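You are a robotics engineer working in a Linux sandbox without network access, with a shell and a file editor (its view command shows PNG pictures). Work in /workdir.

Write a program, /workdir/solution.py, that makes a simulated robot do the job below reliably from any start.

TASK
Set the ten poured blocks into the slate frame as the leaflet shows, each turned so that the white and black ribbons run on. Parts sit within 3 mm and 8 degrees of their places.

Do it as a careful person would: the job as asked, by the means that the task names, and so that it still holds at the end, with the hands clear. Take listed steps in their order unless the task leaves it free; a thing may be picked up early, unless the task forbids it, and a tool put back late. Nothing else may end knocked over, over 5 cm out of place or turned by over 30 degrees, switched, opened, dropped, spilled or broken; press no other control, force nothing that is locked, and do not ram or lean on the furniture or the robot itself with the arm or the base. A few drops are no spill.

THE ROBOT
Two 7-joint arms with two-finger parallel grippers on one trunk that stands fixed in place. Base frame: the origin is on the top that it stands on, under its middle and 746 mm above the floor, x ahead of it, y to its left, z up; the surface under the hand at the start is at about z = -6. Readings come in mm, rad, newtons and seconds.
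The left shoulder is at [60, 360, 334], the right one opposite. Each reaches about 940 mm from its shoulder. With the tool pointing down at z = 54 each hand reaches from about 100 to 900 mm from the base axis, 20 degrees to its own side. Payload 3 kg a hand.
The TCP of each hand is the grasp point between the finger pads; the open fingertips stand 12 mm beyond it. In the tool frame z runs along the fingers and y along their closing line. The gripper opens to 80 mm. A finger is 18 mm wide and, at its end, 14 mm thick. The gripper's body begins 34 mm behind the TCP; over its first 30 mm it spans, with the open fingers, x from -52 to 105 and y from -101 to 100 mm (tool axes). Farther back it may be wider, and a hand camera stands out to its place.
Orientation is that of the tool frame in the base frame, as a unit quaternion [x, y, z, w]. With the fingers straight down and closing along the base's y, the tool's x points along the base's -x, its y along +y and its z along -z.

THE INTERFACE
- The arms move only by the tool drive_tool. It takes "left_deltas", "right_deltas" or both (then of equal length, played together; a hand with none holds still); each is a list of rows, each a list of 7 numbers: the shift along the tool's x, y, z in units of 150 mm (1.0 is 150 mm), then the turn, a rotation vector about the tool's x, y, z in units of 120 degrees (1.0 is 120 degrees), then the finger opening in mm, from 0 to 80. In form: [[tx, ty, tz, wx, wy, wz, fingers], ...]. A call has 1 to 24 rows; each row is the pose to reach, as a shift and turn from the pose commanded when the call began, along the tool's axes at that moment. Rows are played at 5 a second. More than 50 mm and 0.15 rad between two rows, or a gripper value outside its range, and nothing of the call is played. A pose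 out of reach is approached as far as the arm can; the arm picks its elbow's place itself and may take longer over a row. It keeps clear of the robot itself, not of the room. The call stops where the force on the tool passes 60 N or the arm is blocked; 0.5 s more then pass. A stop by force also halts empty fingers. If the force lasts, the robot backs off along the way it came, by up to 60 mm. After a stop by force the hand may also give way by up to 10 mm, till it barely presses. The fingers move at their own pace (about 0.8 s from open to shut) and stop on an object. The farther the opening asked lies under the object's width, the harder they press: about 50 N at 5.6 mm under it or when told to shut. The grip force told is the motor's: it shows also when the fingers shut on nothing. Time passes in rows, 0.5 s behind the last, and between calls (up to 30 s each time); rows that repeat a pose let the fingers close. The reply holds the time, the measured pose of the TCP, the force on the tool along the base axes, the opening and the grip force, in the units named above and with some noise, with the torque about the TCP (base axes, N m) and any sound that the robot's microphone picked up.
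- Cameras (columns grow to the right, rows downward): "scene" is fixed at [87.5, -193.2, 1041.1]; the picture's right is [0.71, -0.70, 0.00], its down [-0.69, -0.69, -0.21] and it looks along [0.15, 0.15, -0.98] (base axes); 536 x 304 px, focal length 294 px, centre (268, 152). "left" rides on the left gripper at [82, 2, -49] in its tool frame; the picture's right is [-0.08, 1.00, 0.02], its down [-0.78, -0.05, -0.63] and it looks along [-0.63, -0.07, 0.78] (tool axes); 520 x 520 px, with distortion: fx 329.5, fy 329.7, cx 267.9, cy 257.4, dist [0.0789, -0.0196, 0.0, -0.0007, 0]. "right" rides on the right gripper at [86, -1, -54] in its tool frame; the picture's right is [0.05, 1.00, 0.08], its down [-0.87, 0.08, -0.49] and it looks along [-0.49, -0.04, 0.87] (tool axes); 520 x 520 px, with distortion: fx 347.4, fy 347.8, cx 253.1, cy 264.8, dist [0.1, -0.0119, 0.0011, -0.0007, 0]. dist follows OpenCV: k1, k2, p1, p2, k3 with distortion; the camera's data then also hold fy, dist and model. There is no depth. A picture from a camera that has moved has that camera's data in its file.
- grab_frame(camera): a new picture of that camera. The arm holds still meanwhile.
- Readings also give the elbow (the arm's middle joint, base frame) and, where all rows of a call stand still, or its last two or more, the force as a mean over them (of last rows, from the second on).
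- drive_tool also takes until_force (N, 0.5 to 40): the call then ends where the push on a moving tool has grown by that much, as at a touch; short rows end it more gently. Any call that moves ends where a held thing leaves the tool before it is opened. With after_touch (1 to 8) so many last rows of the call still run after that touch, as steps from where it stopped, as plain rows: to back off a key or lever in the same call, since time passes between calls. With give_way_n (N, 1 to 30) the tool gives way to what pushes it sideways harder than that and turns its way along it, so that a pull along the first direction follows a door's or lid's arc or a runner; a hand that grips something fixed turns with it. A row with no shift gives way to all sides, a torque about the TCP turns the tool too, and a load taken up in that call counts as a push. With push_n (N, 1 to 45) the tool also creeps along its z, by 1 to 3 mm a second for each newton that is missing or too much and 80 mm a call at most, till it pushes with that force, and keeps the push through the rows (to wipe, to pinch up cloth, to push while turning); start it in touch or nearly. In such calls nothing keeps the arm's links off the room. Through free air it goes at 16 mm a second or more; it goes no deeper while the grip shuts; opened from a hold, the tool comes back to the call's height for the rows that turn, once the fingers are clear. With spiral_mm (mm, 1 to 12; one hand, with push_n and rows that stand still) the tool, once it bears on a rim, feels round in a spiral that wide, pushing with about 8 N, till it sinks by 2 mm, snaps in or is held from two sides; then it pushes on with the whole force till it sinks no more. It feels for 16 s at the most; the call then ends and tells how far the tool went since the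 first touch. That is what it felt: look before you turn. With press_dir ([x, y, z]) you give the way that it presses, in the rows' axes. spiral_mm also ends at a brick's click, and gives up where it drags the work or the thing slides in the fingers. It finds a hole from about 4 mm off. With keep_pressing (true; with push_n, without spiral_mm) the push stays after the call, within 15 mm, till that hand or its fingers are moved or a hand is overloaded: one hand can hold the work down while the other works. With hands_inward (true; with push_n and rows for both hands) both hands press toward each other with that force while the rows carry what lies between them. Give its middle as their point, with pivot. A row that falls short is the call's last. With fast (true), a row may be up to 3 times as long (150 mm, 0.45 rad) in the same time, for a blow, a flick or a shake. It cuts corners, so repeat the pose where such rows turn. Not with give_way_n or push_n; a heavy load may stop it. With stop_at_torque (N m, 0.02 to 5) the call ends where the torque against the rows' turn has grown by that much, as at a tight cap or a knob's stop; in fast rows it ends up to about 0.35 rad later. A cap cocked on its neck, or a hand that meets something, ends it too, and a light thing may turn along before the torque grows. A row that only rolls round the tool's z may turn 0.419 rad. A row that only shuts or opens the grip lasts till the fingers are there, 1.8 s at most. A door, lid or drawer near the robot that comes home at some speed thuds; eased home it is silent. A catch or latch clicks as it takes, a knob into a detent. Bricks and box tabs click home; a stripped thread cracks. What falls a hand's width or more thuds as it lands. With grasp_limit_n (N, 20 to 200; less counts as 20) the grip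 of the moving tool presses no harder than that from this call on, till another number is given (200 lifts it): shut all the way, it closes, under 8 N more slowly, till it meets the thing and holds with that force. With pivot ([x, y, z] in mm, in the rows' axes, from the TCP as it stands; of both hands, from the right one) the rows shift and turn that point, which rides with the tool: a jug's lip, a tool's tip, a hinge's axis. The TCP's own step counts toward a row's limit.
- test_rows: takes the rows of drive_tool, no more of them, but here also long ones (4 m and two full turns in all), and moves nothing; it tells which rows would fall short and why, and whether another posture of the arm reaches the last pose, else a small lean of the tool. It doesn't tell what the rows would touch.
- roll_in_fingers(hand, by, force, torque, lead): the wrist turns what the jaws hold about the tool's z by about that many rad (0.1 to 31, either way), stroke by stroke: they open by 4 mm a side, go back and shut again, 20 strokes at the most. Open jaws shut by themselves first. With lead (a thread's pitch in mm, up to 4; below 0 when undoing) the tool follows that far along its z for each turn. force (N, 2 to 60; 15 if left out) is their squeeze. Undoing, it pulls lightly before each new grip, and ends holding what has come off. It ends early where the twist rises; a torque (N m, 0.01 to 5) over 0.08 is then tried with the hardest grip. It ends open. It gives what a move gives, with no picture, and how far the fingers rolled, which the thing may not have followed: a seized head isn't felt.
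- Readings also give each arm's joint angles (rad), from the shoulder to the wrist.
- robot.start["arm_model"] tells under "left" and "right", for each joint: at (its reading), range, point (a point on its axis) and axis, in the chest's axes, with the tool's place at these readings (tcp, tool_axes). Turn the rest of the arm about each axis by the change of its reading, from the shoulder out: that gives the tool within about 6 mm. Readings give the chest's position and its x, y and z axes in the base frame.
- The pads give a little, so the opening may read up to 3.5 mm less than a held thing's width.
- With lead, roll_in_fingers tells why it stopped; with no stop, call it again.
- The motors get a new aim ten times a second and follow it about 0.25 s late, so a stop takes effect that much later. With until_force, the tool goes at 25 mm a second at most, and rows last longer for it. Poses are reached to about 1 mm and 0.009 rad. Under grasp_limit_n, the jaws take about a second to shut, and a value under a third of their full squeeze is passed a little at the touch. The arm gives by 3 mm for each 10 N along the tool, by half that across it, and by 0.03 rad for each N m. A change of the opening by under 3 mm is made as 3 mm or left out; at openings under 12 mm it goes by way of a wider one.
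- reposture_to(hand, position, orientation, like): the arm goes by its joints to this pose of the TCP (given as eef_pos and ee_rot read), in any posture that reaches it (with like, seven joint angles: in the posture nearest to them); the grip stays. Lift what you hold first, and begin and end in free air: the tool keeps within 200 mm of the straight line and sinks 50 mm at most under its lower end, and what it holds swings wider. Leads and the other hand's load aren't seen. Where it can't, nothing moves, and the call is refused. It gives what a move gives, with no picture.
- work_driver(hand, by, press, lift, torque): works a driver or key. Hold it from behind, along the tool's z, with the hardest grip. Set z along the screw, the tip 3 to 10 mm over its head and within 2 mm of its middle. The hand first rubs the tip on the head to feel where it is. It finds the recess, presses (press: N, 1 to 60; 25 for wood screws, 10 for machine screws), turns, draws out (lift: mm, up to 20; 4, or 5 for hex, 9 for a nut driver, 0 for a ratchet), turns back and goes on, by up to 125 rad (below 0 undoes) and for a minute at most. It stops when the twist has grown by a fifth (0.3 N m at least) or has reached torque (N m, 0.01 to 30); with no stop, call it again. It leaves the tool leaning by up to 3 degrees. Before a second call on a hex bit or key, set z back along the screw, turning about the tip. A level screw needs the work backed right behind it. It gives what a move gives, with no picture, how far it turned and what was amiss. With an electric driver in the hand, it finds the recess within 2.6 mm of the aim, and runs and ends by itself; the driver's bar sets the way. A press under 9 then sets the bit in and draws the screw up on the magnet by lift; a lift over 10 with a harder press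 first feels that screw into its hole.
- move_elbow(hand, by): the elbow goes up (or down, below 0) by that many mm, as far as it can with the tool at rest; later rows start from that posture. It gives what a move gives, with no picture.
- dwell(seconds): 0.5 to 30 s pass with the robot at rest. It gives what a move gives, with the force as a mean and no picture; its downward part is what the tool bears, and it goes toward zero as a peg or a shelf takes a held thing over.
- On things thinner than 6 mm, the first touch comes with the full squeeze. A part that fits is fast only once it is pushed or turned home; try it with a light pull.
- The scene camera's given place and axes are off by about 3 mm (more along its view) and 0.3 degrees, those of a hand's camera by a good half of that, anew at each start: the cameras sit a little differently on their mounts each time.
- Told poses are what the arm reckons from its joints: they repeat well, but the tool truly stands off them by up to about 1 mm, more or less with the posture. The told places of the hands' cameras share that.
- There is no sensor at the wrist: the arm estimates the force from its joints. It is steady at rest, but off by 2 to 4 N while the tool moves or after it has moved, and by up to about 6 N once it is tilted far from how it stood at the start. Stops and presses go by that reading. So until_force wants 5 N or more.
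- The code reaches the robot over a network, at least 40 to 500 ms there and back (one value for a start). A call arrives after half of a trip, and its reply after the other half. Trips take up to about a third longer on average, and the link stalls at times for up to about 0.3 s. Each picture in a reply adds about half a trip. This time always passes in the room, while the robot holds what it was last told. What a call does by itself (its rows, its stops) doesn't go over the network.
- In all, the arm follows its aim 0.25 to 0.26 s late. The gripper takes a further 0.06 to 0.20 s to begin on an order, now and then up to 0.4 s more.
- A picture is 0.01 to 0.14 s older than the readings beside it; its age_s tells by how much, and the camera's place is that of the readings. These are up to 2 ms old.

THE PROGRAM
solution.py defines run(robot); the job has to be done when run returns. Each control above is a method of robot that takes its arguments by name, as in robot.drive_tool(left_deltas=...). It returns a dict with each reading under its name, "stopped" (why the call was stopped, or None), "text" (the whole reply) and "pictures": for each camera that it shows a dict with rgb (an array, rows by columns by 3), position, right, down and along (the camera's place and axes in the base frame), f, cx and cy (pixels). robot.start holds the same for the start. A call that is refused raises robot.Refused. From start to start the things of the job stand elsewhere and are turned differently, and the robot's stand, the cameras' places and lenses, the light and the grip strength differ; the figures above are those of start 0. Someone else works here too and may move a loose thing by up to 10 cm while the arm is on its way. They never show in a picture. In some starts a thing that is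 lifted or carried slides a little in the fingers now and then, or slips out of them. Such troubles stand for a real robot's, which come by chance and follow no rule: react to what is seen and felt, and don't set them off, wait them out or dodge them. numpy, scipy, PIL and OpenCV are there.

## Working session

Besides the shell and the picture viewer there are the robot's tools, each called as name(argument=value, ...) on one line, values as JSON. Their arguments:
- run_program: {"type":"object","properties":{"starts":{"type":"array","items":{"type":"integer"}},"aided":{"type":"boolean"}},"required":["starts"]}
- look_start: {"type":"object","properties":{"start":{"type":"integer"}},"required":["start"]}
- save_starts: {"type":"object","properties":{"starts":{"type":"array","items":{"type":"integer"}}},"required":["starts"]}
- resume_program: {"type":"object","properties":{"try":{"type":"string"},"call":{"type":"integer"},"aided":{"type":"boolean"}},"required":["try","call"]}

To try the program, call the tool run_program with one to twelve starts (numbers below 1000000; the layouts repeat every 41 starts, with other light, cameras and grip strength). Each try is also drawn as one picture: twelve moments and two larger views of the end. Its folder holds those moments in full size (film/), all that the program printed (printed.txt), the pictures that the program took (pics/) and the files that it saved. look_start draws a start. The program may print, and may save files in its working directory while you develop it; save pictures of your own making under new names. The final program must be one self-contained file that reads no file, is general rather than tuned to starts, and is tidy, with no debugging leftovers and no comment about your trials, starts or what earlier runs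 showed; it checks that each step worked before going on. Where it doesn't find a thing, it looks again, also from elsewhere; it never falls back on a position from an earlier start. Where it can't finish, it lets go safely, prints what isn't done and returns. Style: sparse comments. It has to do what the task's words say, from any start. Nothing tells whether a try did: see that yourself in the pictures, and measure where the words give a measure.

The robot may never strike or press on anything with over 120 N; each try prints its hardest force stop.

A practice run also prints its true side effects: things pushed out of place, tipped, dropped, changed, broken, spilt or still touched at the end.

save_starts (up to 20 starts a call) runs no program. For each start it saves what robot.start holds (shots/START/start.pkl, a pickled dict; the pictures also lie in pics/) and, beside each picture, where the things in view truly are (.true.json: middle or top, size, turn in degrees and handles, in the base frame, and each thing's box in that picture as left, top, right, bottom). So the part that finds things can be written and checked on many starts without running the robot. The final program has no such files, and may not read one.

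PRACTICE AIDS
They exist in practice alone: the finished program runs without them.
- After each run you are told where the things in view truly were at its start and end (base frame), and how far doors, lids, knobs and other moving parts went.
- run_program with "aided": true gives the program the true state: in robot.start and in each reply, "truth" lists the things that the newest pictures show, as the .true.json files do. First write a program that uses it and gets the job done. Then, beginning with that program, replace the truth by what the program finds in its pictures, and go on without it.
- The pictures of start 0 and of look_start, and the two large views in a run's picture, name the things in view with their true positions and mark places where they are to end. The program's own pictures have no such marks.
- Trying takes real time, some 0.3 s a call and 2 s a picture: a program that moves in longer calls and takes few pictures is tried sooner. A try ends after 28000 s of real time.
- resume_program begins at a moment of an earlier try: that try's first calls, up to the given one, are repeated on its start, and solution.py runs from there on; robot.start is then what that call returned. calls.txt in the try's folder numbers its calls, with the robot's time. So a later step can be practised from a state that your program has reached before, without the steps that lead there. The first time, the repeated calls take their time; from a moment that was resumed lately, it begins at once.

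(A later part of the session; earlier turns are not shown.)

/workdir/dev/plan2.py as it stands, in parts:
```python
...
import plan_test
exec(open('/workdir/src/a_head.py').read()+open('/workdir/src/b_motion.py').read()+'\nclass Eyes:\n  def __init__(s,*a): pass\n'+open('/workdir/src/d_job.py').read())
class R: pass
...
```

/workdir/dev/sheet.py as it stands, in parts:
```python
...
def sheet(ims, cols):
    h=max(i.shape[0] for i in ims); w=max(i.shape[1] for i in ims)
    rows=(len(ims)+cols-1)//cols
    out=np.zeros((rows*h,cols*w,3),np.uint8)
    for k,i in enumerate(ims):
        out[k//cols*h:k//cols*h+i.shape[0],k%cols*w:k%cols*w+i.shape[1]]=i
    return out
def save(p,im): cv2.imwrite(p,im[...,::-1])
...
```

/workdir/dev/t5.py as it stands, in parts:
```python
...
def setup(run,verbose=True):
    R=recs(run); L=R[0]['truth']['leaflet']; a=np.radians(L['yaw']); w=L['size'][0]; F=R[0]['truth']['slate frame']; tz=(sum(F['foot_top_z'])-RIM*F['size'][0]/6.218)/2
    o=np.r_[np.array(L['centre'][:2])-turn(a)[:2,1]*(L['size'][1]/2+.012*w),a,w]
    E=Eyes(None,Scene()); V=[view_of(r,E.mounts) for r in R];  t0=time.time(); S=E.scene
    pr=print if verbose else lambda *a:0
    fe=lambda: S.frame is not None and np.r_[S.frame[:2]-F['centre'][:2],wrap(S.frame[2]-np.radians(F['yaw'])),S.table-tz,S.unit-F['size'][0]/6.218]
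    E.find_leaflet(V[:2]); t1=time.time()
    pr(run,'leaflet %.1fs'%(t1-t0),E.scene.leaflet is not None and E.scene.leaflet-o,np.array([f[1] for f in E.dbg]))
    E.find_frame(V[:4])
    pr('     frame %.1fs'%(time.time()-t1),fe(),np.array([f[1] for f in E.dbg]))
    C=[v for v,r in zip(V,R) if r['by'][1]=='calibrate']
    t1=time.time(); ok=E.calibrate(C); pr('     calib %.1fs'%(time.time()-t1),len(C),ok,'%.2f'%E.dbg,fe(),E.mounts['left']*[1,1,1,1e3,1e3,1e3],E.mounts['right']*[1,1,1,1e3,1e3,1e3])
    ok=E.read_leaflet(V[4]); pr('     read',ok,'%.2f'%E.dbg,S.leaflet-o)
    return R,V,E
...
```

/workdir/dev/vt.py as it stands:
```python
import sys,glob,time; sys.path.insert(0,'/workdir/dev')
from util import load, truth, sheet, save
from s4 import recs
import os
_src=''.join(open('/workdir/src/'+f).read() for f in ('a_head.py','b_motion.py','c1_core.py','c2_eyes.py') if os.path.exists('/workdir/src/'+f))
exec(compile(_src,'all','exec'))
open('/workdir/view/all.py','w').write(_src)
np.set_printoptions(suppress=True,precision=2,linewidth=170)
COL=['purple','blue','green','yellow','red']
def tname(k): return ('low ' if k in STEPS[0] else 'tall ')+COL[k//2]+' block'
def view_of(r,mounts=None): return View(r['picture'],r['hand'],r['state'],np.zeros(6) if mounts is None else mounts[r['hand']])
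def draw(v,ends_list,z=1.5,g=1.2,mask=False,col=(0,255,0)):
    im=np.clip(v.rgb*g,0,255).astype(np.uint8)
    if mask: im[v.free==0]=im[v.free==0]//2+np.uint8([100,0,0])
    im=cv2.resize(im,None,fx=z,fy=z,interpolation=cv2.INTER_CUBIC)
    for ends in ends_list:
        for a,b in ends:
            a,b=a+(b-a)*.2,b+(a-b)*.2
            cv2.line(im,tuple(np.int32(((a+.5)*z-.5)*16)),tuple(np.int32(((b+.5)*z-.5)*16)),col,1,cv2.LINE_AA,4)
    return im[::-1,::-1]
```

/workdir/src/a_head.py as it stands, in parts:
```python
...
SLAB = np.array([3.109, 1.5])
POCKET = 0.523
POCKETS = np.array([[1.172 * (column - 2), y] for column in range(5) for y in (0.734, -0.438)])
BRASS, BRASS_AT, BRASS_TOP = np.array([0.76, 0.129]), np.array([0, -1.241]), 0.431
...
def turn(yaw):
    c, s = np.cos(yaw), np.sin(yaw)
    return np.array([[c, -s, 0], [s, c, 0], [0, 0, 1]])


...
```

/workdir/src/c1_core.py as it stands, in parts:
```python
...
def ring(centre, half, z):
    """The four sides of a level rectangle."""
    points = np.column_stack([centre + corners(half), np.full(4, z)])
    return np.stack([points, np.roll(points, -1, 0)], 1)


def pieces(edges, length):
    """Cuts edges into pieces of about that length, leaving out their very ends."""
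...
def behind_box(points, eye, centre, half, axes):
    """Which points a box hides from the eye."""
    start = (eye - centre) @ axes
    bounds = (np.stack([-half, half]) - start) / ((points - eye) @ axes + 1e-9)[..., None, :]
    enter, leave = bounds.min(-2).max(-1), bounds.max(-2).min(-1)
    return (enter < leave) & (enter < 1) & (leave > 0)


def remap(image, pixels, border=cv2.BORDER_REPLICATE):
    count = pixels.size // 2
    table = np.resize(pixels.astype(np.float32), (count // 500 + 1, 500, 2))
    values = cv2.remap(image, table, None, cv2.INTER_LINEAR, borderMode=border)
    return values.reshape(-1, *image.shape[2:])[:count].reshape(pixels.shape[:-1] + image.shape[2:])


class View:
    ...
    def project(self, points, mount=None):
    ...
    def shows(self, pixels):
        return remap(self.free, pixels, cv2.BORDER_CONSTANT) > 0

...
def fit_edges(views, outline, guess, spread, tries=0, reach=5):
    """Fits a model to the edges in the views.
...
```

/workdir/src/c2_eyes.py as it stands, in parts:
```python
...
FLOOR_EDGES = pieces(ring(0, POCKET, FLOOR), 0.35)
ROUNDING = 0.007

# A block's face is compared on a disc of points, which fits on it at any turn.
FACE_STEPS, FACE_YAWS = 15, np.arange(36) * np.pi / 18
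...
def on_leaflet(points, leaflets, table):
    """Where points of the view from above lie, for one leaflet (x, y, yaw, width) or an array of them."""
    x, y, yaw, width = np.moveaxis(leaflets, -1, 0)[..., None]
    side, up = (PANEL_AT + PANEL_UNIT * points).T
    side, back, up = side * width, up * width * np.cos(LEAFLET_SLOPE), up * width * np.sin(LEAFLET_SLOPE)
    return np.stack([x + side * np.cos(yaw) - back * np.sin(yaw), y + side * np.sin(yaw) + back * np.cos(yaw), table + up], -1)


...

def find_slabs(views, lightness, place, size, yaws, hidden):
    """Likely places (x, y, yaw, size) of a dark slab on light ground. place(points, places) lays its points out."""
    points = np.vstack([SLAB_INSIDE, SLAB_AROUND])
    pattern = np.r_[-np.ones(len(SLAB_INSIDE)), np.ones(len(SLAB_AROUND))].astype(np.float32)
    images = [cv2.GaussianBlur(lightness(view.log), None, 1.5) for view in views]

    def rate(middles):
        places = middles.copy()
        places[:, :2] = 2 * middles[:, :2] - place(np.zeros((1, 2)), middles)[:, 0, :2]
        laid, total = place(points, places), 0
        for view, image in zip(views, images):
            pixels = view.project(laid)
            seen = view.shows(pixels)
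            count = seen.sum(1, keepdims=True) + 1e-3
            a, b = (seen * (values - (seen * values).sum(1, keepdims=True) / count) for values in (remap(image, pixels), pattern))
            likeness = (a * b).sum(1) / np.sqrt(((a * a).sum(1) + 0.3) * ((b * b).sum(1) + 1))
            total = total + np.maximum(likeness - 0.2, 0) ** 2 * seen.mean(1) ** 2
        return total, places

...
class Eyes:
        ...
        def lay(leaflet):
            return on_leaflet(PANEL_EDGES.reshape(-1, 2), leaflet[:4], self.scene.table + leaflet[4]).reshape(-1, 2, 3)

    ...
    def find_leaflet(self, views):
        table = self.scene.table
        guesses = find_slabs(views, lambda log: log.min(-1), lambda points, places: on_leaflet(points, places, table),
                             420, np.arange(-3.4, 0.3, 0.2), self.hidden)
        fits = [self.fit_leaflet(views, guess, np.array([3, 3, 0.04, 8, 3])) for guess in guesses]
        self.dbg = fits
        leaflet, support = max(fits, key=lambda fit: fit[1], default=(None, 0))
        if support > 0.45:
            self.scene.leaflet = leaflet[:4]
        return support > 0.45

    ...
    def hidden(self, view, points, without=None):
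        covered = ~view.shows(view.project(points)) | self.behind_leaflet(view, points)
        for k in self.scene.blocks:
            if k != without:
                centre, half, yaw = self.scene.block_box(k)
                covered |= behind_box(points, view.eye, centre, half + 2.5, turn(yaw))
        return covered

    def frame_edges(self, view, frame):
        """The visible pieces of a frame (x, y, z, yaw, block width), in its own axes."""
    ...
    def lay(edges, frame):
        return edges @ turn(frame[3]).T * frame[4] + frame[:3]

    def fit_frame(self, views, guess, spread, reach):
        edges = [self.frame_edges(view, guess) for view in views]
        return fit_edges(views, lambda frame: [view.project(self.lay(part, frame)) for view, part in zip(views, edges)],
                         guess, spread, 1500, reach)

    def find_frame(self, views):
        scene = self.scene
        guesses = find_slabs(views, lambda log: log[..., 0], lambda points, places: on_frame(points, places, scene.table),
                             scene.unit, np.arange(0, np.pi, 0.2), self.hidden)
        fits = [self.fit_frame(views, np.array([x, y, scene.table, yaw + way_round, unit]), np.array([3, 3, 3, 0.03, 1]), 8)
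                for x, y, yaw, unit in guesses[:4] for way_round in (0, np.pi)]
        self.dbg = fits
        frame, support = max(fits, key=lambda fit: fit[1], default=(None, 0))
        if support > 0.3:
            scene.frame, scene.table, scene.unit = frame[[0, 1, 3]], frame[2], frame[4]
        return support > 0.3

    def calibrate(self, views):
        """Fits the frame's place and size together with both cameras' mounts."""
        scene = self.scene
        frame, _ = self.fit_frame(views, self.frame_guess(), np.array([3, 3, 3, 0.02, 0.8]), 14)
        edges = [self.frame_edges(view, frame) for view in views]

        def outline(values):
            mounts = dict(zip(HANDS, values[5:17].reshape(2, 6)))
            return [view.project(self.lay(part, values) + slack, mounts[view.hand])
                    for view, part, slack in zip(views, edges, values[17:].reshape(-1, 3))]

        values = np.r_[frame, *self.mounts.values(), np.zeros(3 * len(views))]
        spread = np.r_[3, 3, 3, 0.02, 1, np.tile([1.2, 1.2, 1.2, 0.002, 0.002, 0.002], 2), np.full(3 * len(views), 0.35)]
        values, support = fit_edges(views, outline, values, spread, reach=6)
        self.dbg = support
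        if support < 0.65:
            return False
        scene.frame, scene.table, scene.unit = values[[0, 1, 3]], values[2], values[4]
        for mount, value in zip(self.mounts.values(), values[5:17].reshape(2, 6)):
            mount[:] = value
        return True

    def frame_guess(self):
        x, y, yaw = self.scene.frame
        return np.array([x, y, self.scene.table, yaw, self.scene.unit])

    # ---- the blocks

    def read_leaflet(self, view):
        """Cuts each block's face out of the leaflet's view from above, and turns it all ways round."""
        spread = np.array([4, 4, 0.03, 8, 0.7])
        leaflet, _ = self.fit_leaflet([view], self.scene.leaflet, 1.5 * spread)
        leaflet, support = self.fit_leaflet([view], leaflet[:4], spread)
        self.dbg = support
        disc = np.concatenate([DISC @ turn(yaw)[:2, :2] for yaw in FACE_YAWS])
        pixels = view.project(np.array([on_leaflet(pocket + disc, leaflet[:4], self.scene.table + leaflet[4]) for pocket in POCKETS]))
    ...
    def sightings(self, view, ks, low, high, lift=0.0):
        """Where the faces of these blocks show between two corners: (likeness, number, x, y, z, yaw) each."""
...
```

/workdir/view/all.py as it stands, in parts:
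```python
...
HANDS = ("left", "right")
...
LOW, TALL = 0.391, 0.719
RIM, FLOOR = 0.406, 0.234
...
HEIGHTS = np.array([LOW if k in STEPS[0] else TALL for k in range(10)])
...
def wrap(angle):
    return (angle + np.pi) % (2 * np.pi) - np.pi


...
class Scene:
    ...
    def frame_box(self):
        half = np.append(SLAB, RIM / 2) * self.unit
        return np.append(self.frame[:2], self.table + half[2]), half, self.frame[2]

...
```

```bash
cd /workdir && python - <<'EOF'
p='src/c2_eyes.py'; s=open(p).read()
s=s.replace("images = [cv2.GaussianBlur(lightness(view.log), None, 1.5) for view in views]","images = [[cv2.GaussianBlur(cue, None, 1.5) for cue in cues(*cv2.split(view.log))] for view in views]")
s=s.replace("def find_slabs(views, lightness, place","def find_slabs(views, cues, place")
s=s.replace('''        for view, image in zip(views, images):
            pixels = view.project(laid)
            seen = view.shows(pixels)
            count = seen.sum(1, keepdims=True) + 1e-3
            a, b = (seen * (values - (seen * values).sum(1, keepdims=True) / count) for values in (remap(image, pixels), pattern))
            likeness = (a * b).sum(1) / np.sqrt(((a * a).sum(1) + 0.3) * ((b * b).sum(1) + 1))
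            total = total + np.maximum(likeness - 0.2, 0) ** 2 * seen.mean(1) ** 2
''','''        for view, layers in zip(views, images):
            pixels = view.project(laid)
            seen = view.shows(pixels)
            count = seen.sum(1, keepdims=True) + 1e-3
            wanted, *shown = (seen * (values - (seen * values).sum(1, keepdims=True) / count)
                              for values in [pattern] + [remap(layer, pixels) for layer in layers])
            for values in shown:
                likeness = (values * wanted).sum(1) / np.sqrt(((values ** 2).sum(1) + 0.1) * ((wanted ** 2).sum(1) + 1))
                total = total + np.maximum(likeness - 0.2, 0) ** 2 * seen.mean(1) ** 2
''')
s=s.replace('''    for view, image in zip(views, images):
        contrast = cv2.GaussianBlur(image, None, 45) - cv2.GaussianBlur(image, None, 10)
''','''    for view, layers in zip(views, images):
        contrast = cv2.blur(sum(layers), (151, 151)) - cv2.blur(sum(layers), (31, 31))
''')
s=s.replace("find_slabs(views, lambda log: log.min(-1), lambda points, places: on_leaflet(points, places, table),\n                             420,","find_slabs(views, lambda r, g, b: [np.minimum(r, np.minimum(g, b))],\n                             lambda points, places: on_leaflet(points, places, table), 420,")
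s=s.replace("find_slabs(views, lambda log: log[..., 0], lambda","find_slabs(views, lambda r, g, b: [r, r - b], lambda")
a=s.index("        fits = [self.fit_frame(views, np.array([x, y, scene.table, yaw + way_round"); b=s.index("    def calibrate")
s=s[:a]+'''        spread = np.array([3, 3, 3, 0.03, 1])
        fits = [self.fit_frame(views, np.array([x, y, scene.table, yaw + way_round, unit]), spread, 1500, 8)
                for x, y, yaw, unit in guesses[:4] for way_round in (0, np.pi)]
        self.dbg = fits
        if not fits:
            return False
        frame, support = self.unslipped(views, *max(fits, key=lambda fit: fit[1]), spread)
        self.dbg = fits + [(frame, support)]
        if support > 0.6:
            scene.frame, scene.table, scene.unit = frame[[0, 1, 3]], frame[2], frame[4]
        return support > 0.6

    def unslipped(self, views, frame, support, spread):
        """The pockets also fit a column or a row off, or turned end for end: picks the best of these."""
        fits = [(frame, support)]
        for column, row, flipped in product(range(-2, 3), (-1, 0, 1), (0, 1)):
            shift = turn(frame[3]) @ [column * PITCH, row * PITCH + flipped * POCKETS[:2, 1].sum(), 0] * frame[4]
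            fits.append(self.fit_frame(views, frame + np.r_[shift, flipped * np.pi, 0], spread, 0, 4))
        return self.fit_frame(views, max(fits, key=lambda fit: fit[1])[0], spread, 500, 6)

'''+s[b:]
s=s.replace("def fit_frame(self, views, guess, spread, reach):","def fit_frame(self, views, guess, spread, tries, reach):").replace("guess, spread, 1500, reach)","guess, spread, tries, reach)")
s=s.replace("np.array([3, 3, 3, 0.02, 0.8]), 14)","np.array([3, 3, 3, 0.02, 0.8]), 3000, 14)").replace("support < 0.65","support < 0.72")
open(p,'w').write(s)
p='src/a_head.py'; s=open(p).read()
s=s.replace("POCKET = 0.523\nPOCKETS = np.array([[1.172 * (column - 2)","POCKET, PITCH = 0.523, 1.172\nPOCKETS = np.array([[PITCH * (column - 2)")
open(p,'w').write(s)
EOF
cd dev && sed -i "s/C=\[v for v,r in zip(V,R) if r\['by'\]\[1\]=='calibrate'\]/C=V[:4]+[v for v,r in zip(V,R) if r['by'][1]=='calibrate']/" t5.py && python t5.py | grep -E "frame|calib|leaflet"
```

```text
007_start0 leaflet 0.4s [ 3.78 -3.55 -0.   -1.43] [0.64 0.37 0.38 0.37 0.27 0.37]
     frame 1.8s [ 0.99 -2.18  0.01 -3.91  0.28] [0.57 0.81 0.57 0.81 0.37 0.53 0.3  0.41 0.81]
     calib 0.6s 8 True 0.81 [ 0.84 -2.55  0.   -4.73  0.28] [ 0.28  0.08 -1.6   0.53  0.85 -0.52] [ 1.81  1.28 -0.72  1.04 -2.35 -1.02]
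010_start1 leaflet 0.4s [ 0.84 -1.44 -0.01 -2.8 ] [0.35 0.54 0.27 0.26 0.29 0.39]
     frame 1.5s [ 1.89 -1.77  0.    4.11 -0.  ] [0.52 0.69 0.39 0.52 0.35 0.46 0.27 0.27 0.69]
     calib 1.0s 12 True 0.83 [ 0.62  0.32 -0.   -1.04  0.56] [-0.82  0.59 -0.77  0.42  2.38 -5.76] [-0.84 -0.81  1.62  1.5  -0.54  1.26]
010_start6 leaflet 0.4s [ 1.78 -5.52  0.01 -2.53] [0.63 0.35 0.29 0.26 0.3  0.27]
     frame 1.8s [ 0.74 -2.26  0.01 -5.01  0.28] [0.52 0.8  0.39 0.57 0.26 0.38 0.49 0.46 0.8 ]
     calib 0.9s 12 True 0.83 [-0.57  0.21  0.01 -0.55  0.07] [-0.66  0.56  0.09 -0.38 -0.95  0.25] [-0.96 -0.03  1.5   1.19 -4.11  1.05]
010_start33 leaflet 0.4s [ 1.03  2.77 -0.01 -1.21] [0.61 0.36 0.27 0.38 0.36 0.19]
     frame 1.7s [ 1.31  1.   -0.01  3.13 -0.37] [0.82 0.54 0.63 0.44 0.45 0.46 0.57 0.39 0.82]
     calib 0.9s 12 True 0.90 [ 0.75 -0.43 -0.01 -0.16 -0.09] [-0.15  1.24  1.01 -0.32 -0.12  0.42] [ 0.82  0.17 -0.84  0.62  2.12  1.77]
010_start34 leaflet 0.4s [-1.14 -1.98  0.01 -1.58] [0.63 0.22 0.37 0.34 0.18 0.32]
     frame 1.3s [-2.86 -1.46  0.01  1.25  0.2 ] [0.55 0.8  0.34 0.55 0.36 0.58 0.28 0.38 0.81]
     calib 0.7s 10 True 0.85 [ 0.07 -0.33  0.   -0.45  0.24] [-1.1  -0.96 -0.77  2.56  0.13 -3.65] [-0.42  1.13  2.69  0.17  2.86 -1.35]
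```

```bash
cd /workdir && python - <<'EOF'
p='src/c2_eyes.py'; s=open(p).read()
a=s.index("    def calibrate"); b=s.index("    def frame_guess")
s=s[:a]+'''    def calibrate(self, views):
        """Fits the frame's place and size together with both cameras' mounts."""
        scene, frame, sights = self.scene, self.frame_guess(), []
        self.dbg = []
        for view in views:
            edges = self.frame_edges(view, frame)
            if len(edges) < 70:
                continue
            near, _ = self.fit_frame([view], frame, np.array([3, 3, 4, 0.015, 0]), 3000, 14)
            laid = self.lay(edges, near)
            mount, support = fit_edges([view], lambda mount: [view.project(laid, mount)], view.mount, 2 * MOUNT_SPREAD)
            self.dbg.append(support)
            if support > 0.7:
                points = edges[::len(edges) // 20, 0]
                sights.append((view, points, view.project(self.lay(points, near), mount)))
        if len(sights) < 3:
            return False
        guess = np.r_[frame, np.zeros(12 + 6 * len(sights))]
        spread = np.r_[10, 10, 10, 0.1, 3, MOUNT_SPREAD, MOUNT_SPREAD, np.tile(POSE_SPREAD, len(sights))]

        def misses(change):
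            values = guess + change * spread
            mounts = dict(zip(HANDS, values[5:17].reshape(2, 6)))
            return np.concatenate([change] + [(view.project(self.lay(points, values), mounts[view.hand] + slack) - pixels).ravel() / 0.15
                                              for (view, points, pixels), slack in zip(sights, values[17:].reshape(-1, 6))])

        fit = least_squares(misses, np.zeros(len(guess)), loss="soft_l1", f_scale=2)
        values = guess + fit.x * spread
        self.dbg = np.array(self.dbg), np.std(values[17:].reshape(-1, 6), 0) * [1, 1, 1, 1e3, 1e3, 1e3], fit.fun[len(guess):].std() * 0.15
        scene.frame, scene.table, scene.unit = values[[0, 1, 3]], values[2], values[4]
        for mount, value in zip(self.mounts.values(), values[5:17].reshape(2, 6)):
            mount[:] = value
        return True

'''+s[b:]
s=s.replace("ROUNDING = 0.007\n","ROUNDING = 0.007\nMOUNT_SPREAD, POSE_SPREAD = np.repeat([1.1, 0.002], 3), np.repeat([0.4, 0.0007], 3)\n")
open(p,'w').write(s)
EOF
cd dev && sed -i "s/len(C),ok,'%.2f'%E.dbg,fe()/len(C),ok,E.dbg,'\\\\n      calib',fe()/" t5.py && python t5.py | grep -E "calib"
```

```text
     calib 0.7s 8 True (array([0.82, 0.84, 0.83, 0.89, 0.93, 0.92, 0.92]), array([0.14, 0.24, 0.19, 0.41, 0.29, 0.4 ]), np.float64(0.027568679507273024)) 
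      calib [-0.58  0.2   0.01 -1.98  0.23] [-1.29  0.07 -0.04 -0.35  0.68 -1.07] [-0.68  1.73  2.21  1.32 -2.52  2.76]
     calib 1.5s 12 True (array([0.84, 0.87, 0.85, 0.88, 0.83, 0.91, 0.85, 0.87, 0.88, 0.89, 0.86]), array([0.28, 0.16, 0.36, 0.23, 0.27, 0.29]), np.float64(0.029503914880523202)) 
      calib [ 0.72  0.17 -0.    0.02  0.16] [-0.45  0.47 -2.4  -0.51 -1.02 -5.5 ] [-0.99 -0.89 -0.02  1.27  0.02  2.19]
     calib 1.9s 12 True (array([0.82, 0.82, 0.82, 0.87, 0.91, 0.9 , 0.91, 0.89, 0.8 , 0.8 , 0.79, 0.71]), array([0.22, 0.19, 0.98, 0.44, 0.67, 0.82]), np.float64(0.04083533601251054)) 
      calib [-0.35  0.36  0.01 -0.95  0.07] [-0.77  0.42 -0.66 -0.86 -0.61  0.41] [-1.2  -0.27  1.33  0.21 -2.89  1.06]
     calib 1.9s 12 True (array([0.9 , 0.87, 0.9 , 0.83, 0.93, 0.9 , 0.9 , 0.88, 0.91, 0.91, 0.94, 0.89]), array([0.3 , 0.2 , 0.6 , 0.45, 0.43, 0.73]), np.float64(0.023304937936542296)) 
      calib [ 0.72 -0.38 -0.01 -0.38 -0.11] [-0.29  1.16  0.62 -0.73  0.37  0.07] [ 1.01  0.1  -1.17 -0.21  1.64  1.02]
     calib 1.1s 10 True (array([0.86, 0.76, 0.86, 0.9 , 0.9 , 0.92, 0.88, 0.83, 0.81]), array([0.24, 0.13, 0.47, 0.4 , 0.37, 0.36]), np.float64(0.03082783581246483)) 
      calib [ 0.32 -0.27  0.01 -0.53  0.14] [-1.34 -0.96 -1.72  2.61 -0.24  0.35] [ 0.23  1.22  2.27 -0.28  0.53  2.36]
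```

```bash
cd /workdir && python - <<'EOF'
p='src/c2_eyes.py'; s=open(p).read()
s+='''
    def fit_block(self, view, k, centre, axes, ways, spread, tries, reach):
        """Fits block k, shifting it along and turning it about the ways. Returns its middle, axes and support."""
        unit, height = self.scene.unit, HEIGHTS[k]
        half = np.array([0.5, 0.5, height / 2]) - ROUNDING
        top, bottom = ring(0, half[:2], half[2]), ring(0, half[:2], -half[2])
        edges = pieces(np.concatenate([top, bottom, np.stack([bottom[:, 0], top[:, 0]], 1)]), 0.2) * unit
        for tries, reach in ((tries, reach), (0, 4)):
            laid = edges @ axes.T + centre
            covered = behind_box(laid, view.eye, centre, half * unit - 0.05, axes) | self.hidden(view, laid, k)
            if self.scene.frame is not None:
                middle, size, yaw = self.scene.frame_box()
                covered |= behind_box(laid, view.eye, middle, size + [0, 0, 0.5], turn(yaw))
            shown = edges[~covered.any(1)]
            if len(shown) < 12:
                return centre, axes, 0.0

            def moved(change):
                return centre + ways @ change[:3], Rotation.from_rotvec(ways @ change[3:]).as_matrix() @ axes

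            def outline(change):
                middle, turned = moved(change)
                return [view.project(shown @ turned.T + middle)]

            change, support = fit_edges([view], outline, np.zeros(6), spread, tries, reach)
            centre, axes = moved(change)
        return centre, axes, support
'''
open(p,'w').write(s)
EOF
cat > dev/t6.py <<'EOF'
from t5 import *
def tplace(t,S):
    return np.r_[t['centre'][:2],S.table+(FLOOR*S.unit if t['foot_top_z'][0]>S.table+5 else 0),np.radians(t['yaw'])]
rng=np.random.default_rng(1); A=[];B=[];C=[]; ims=[]
for run in sys.argv[1:] or ('007_start0','010_start1','010_start6','010_start33'):
    R,V,E=setup(run,False); S=E.scene
    for i,(r,v) in enumerate(zip(R,V)):
        k=r['k']
        if r['by'][0] not in('pick','insert'): continue
        S.blocks={j:tplace(r['truth'][tname(j)],S) for j in range(10)}
        t=r['truth'][tname(k)]; tc=np.array(t['centre']); ty=np.radians(t['yaw']); F=r['truth']['slate frame']
        S.frame=np.r_[F['centre'][:2],np.radians(F['yaw'])]
        if r['by'][0]=='pick':
            t0=time.time(); f=E.sightings(v,list(range(10)),tc[:2]-70,tc[:2]+70)
            if not f or f[0][1]!=k or f[0][0]<.85: print(run,i,k,'ident',[(round(float(x[0]),2),x[1]) for x in f[:3]])
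            f=[x for x in f if x[1]==k]
            if not f: continue
            f=f[0]; c=np.r_[f[2:4],f[4]+HEIGHTS[k]*S.unit/2]
            c,ax,s=E.fit_block(v,k,c,turn(f[5]),np.eye(3),np.array([2,2,1,.003,.003,.07]),1500,14)
            d=(c-tc)@v.tool; A.append([*d,wrap(np.arctan2(ax[1,0],ax[0,0])-ty),s,f[0],time.time()-t0,HEIGHTS[k]])
            if s<.6 or abs(d).max()>1.5: print(run,i,k,'pick',np.array(A[-1]))
        elif r['state'][r['hand']+'_finger_force']>5:
            c=tc+v.tool@(rng.normal(0,1,3)*[3,0.3,3]); ax=Rotation.from_rotvec(v.tool[:,1]*rng.normal(0,.07)).as_matrix()@turn(ty)
            del S.blocks[k]
            c,ax,s=E.fit_block(v,k,c,ax,v.tool,np.array([3.5,1,3.5,.01,.09,.015]),8000,36)
            S.blocks[k]=np.r_[c-[0,0,HEIGHTS[k]*S.unit/2],np.arctan2(ax[1,0],ax[0,0])]
            g=E.frame_guess(); n=len(E.frame_edges(v,g))
            fr,s2=E.fit_frame([v],g+np.r_[rng.normal(0,1,2),0,0,0],np.array([2,2,.8,.012,0]),1500,12)
            seat=E.lay(np.r_[POCKETS[k],FLOOR],fr); tseat=E.lay(np.r_[POCKETS[k],FLOOR],np.r_[F['centre'][:2],(sum(F['foot_top_z'])-RIM*S.unit)/2,fr[3],F['size'][0]/6.218])
            d=(c-tc)@v.tool; d2=(seat-tseat)@v.tool; rot=Rotation.from_matrix(ax@turn(ty).T).as_rotvec()@v.tool
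            B.append([*d,*rot*57.3,s,*d2,wrap(fr[3]-g[3])*57.3,s2,n,*(d-d2),HEIGHTS[k]])
            if s<.6 or s2<.6 or abs(d-d2).max()>1.5: print(run,i,k,'hold',np.array(B[-1]),t['tilt'])
A=np.array(A);B=np.array(B)
print('pick dx dy dz dyaw support ncc time\n',A.mean(0),'\n',A.std(0),'\n',A.min(0))
print('hold d(3) rot(3) s | seat(3) yaw s n | rel(3)\n',B.mean(0),'\n',B.std(0),'\n',B.min(0))
for h in (LOW,TALL): print(B[B[:,-1]==h].mean(0))
EOF
cd dev && python t6.py
```

```text
007_start0 9 8 ident [(0.82, 8), (0.75, 0), (0.73, 9)]
007_start0 10 8 hold [ 0.88 -0.37 -1.06 -0.06  1.6  -0.1   0.64 -0.88  0.95  1.68  0.54  0.77 42.    1.76 -1.32 -2.75  0.39] 0
007_start0 12 7 pick [-0.39 -0.03  1.94 -0.    0.64  0.93  0.02  0.39]
007_start0 13 7 hold [ 0.11  0.71 -0.01  0.29  0.09  0.05  0.75 -0.92  0.64  1.72  0.43  0.8  67.    1.03  0.07 -1.73  0.39] 1
007_start0 18 7 ident [(0.8, 7), (0.69, 6), (0.68, 3)]
007_start0 18 7 pick [-9.12  3.   10.45 -0.05  0.    0.8   0.01  0.39]
007_start0 19 7 hold [-0.79 -0.12 -0.19  0.13  0.7  -0.16  0.92 -0.91 -0.1   1.41  0.26  0.76 75.    0.12 -0.02 -1.59  0.39] 0
007_start0 22 4 pick [-0.14  0.77  1.    0.    0.59  0.88  0.02  0.39]
007_start0 23 4 hold [ 0.52 -0.33 -0.4  -0.    1.06  0.19  0.7  -0.78  0.09  1.61  0.03  0.79 83.    1.3  -0.42 -2.01  0.39] 1
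010_start1 9 8 ident [(0.83, 8), (0.69, 6), (0.63, 9)]
010_start1 10 8 hold [ 0.16  0.08 -2.95 -0.   -4.44  0.    0.   -0.35  0.67 -0.67 -0.13  0.63 59.    0.51 -0.59 -2.28  0.39] 0
010_start1 16 7 pick [ 0.06  1.35 -1.66  0.01  0.66  0.92  0.02  0.39]
010_start1 17 7 ident [(0.83, 7), (0.66, 8), (0.63, 4)]
010_start1 18 7 hold [ 0.71  0.23 -4.95 -0.    1.02 -0.    0.    0.82  0.06 -0.62 -0.05  0.69 84.   -0.11  0.17 -4.33  0.39] 0
010_start1 20 4 ident [(0.84, 4), (0.69, 0), (0.69, 8)]
010_start1 20 4 pick [ 0.08  0.45 -1.51 -0.02  0.59  0.84  0.02  0.39]
010_start1 21 4 hold [-0.34  0.02 -0.27 -0.07  4.2   0.12  0.65 -0.15  0.68 -0.28 -0.18  0.59 64.   -0.19 -0.65  0.01  0.39] 0
010_start1 53 9 ident [(0.85, 9), (0.75, 8), (0.73, 0)]
010_start1 60 5 hold [ 0.04 -0.56 -1.75  0.05  1.26 -0.04  0.74  0.03 -0.45 -0.18 -0.2   0.93 20.    0.01 -0.1  -1.57  0.72] 0
010_start6 12 7 pick [-0.34  0.54  0.58  0.    0.58  0.94  0.03  0.39]
010_start6 13 7 hold [ 0.68  0.29 -0.6  -0.06  1.91  0.08  0.69 -0.24 -0.31  0.96  0.1   0.72 77.    0.92  0.6  -1.56  0.39] 0
010_start6 29 9 ident [(0.77, 9), (0.67, 0), (0.65, 6)]
010_start6 29 9 pick [-1.94  0.03  1.4  -0.    0.67  0.77  0.02  0.72]
010_start6 36 5 hold [ 0.94 -0.08 -0.63  0.34 -0.21 -0.43  0.8  -0.36  0.77  1.65  0.57  0.7  39.    1.3  -0.86 -2.28  0.72] 1
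010_start6 42 1 ident [(0.83, 1), (0.73, 0), (0.7, 6)]
010_start6 43 1 hold [-0.15  0.54  0.32 -0.01  1.11  0.04  0.73 -3.82  0.49  1.08  0.25  0.75 14.    3.66  0.05 -0.76  0.72] 0
010_start33 17 8 ident [(0.79, 8), (0.75, 0), (0.68, 3)]
010_start33 18 8 hold [-5.01  0.25 -1.72 -0.   -4.71  0.    0.    0.38  0.9   0.75 -0.41  0.77 60.   -5.4  -0.65 -2.48  0.39] 0
010_start33 22 4 pick [-0.2   0.26 -0.21 -0.    0.58  0.88  0.02  0.39]
010_start33 27 3 hold [-0.16 -0.23  0.57 -0.07  0.4   0.11  0.61 -0.58 -1.76  1.14 -0.32  0.79 69.    0.42  1.53 -0.58  0.39] 0
010_start33 30 0 hold [ 0.68  0.79 -1.15 -0.03  1.45  0.29  0.65 -0.38  0.23  0.66 -0.25  0.7  45.    1.06  0.56 -1.82  0.39] 0
010_start33 38 5 ident [(0.73, 0), (0.69, 8), (0.67, 6)]
010_start33 42 2 hold [-1.4  -0.89  0.14  0.03 -0.72 -0.33  0.77  0.47  0.22  0.56 -0.28  0.78  7.   -1.87 -1.11 -0.42  0.72] 0
010_start33 45 1 hold [ 0.74  0.46 -0.84 -0.15  1.09  0.03  0.88 -0.6  -0.01  0.96 -0.35  0.66 26.    1.34  0.47 -1.8   0.72] 0
pick dx dy dz dyaw support ncc time
 [-0.49  0.3   0.37 -0.    0.66  0.88  0.02  0.54] 
 [1.42 0.73 1.75 0.01 0.11 0.06 0.   0.16] 
 [-9.12 -1.25 -1.66 -0.05  0.    0.62  0.01  0.39]
hold d(3) rot(3) s | seat(3) yaw s n | rel(3)
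 [-0.18  0.18 -0.43  0.01  0.42  0.07  0.7  -0.42  0.17  0.83  0.01  0.77 50.66  0.24  0.01 -1.26  0.53] 
 [ 0.97  0.44  1.13  0.21  1.58  0.23  0.22  0.79  0.55  0.73  0.27  0.09 24.16  1.29  0.56  0.81  0.16] 
 [-5.01 -0.9  -4.95 -0.48 -4.71 -0.43  0.   -3.82 -1.76 -0.67 -0.49  0.59  7.   -5.4  -1.32 -4.33  0.39]
[-0.27  0.18 -0.52 -0.01  0.13  0.13  0.64 -0.45  0.15  0.88  0.03  0.73 67.64  0.18  0.03 -1.4   0.39]
[-0.06  0.17 -0.31  0.05  0.83 -0.02  0.78 -0.37  0.19  0.77 -0.02  0.82 27.31  0.31 -0.02 -1.07  0.72]
```

```bash
cd /workdir && python - <<'EOF'
p='src/c2_eyes.py'; s=open(p).read()
s=s.replace("            centre, axes = moved(change)\n","            centre, axes = moved(change)\n            self.dbg = outline(0 * change)\n")
s=s.replace("            if len(shown) < 12:\n","            self.dbg = [view.project(shown @ axes.T + centre)]\n            if len(shown) < 12:\n")
open(p,'w').write(s)
p='dev/t6.py'; s=open(p).read()
s=s.replace("            if s<.6 or abs(d).max()>1.5: print","            if (run[-2:],i) in SHOW: ims.append(draw(v,E.dbg,1,1.5))\n            if s<.5 or abs(d).max()>2: print")
s=s.replace("            if s<.6 or s2<.6 or abs(d-d2).max()>1.5: print","            if (run[-2:],i) in SHOW: ims.append(draw(v,E.dbg+[v.project(E.lay(E.frame_edges(v,fr),fr))],1,1.5))\n            if s<.55 or s2<.55 or abs(d-d2)[:2].max()>1.5: print")
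s=s.replace("rng=np.random","SHOW=eval(os.environ.get('SHOW','[]'))\nrng=np.random")
s+="if ims: save('/workdir/view/t.png',sheet(ims,3))\n"
open(p,'w').write(s)
EOF
cd dev && SHOW="[('t0',10),('t0',18),('t1',10),('t6',29),('t6',43),('33',38)]" python t6.py | tail -12
```

```text
010_start33 38 5 ident [(0.73, 0), (0.69, 8), (0.67, 6)]
010_start33 42 2 hold [-1.4  -0.89  0.14  0.03 -0.72 -0.33  0.77  0.47  0.22  0.56 -0.28  0.78  7.   -1.87 -1.11 -0.42  0.72] 0
pick dx dy dz dyaw support ncc time
 [-0.49  0.3   0.37 -0.    0.66  0.88  0.03  0.54] 
 [1.42 0.73 1.75 0.01 0.11 0.06 0.01 0.16] 
 [-9.12 -1.25 -1.66 -0.05  0.    0.62  0.02  0.39]
hold d(3) rot(3) s | seat(3) yaw s n | rel(3)
 [-0.18  0.18 -0.43  0.01  0.42  0.07  0.7  -0.42  0.17  0.83  0.01  0.77 50.66  0.24  0.01 -1.26  0.53] 
 [ 0.97  0.44  1.13  0.21  1.58  0.23  0.22  0.79  0.55  0.73  0.27  0.09 24.16  1.29  0.56  0.81  0.16] 
 [-5.01 -0.9  -4.95 -0.48 -4.71 -0.43  0.   -3.82 -1.76 -0.67 -0.49  0.59  7.   -5.4  -1.32 -4.33  0.39]
[-0.27  0.18 -0.52 -0.01  0.13  0.13  0.64 -0.45  0.15  0.88  0.03  0.73 67.64  0.18  0.03 -1.4   0.39]
[-0.06  0.17 -0.31  0.05  0.83 -0.02  0.78 -0.37  0.19  0.77 -0.02  0.82 27.31  0.31 -0.02 -1.07  0.72]
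```

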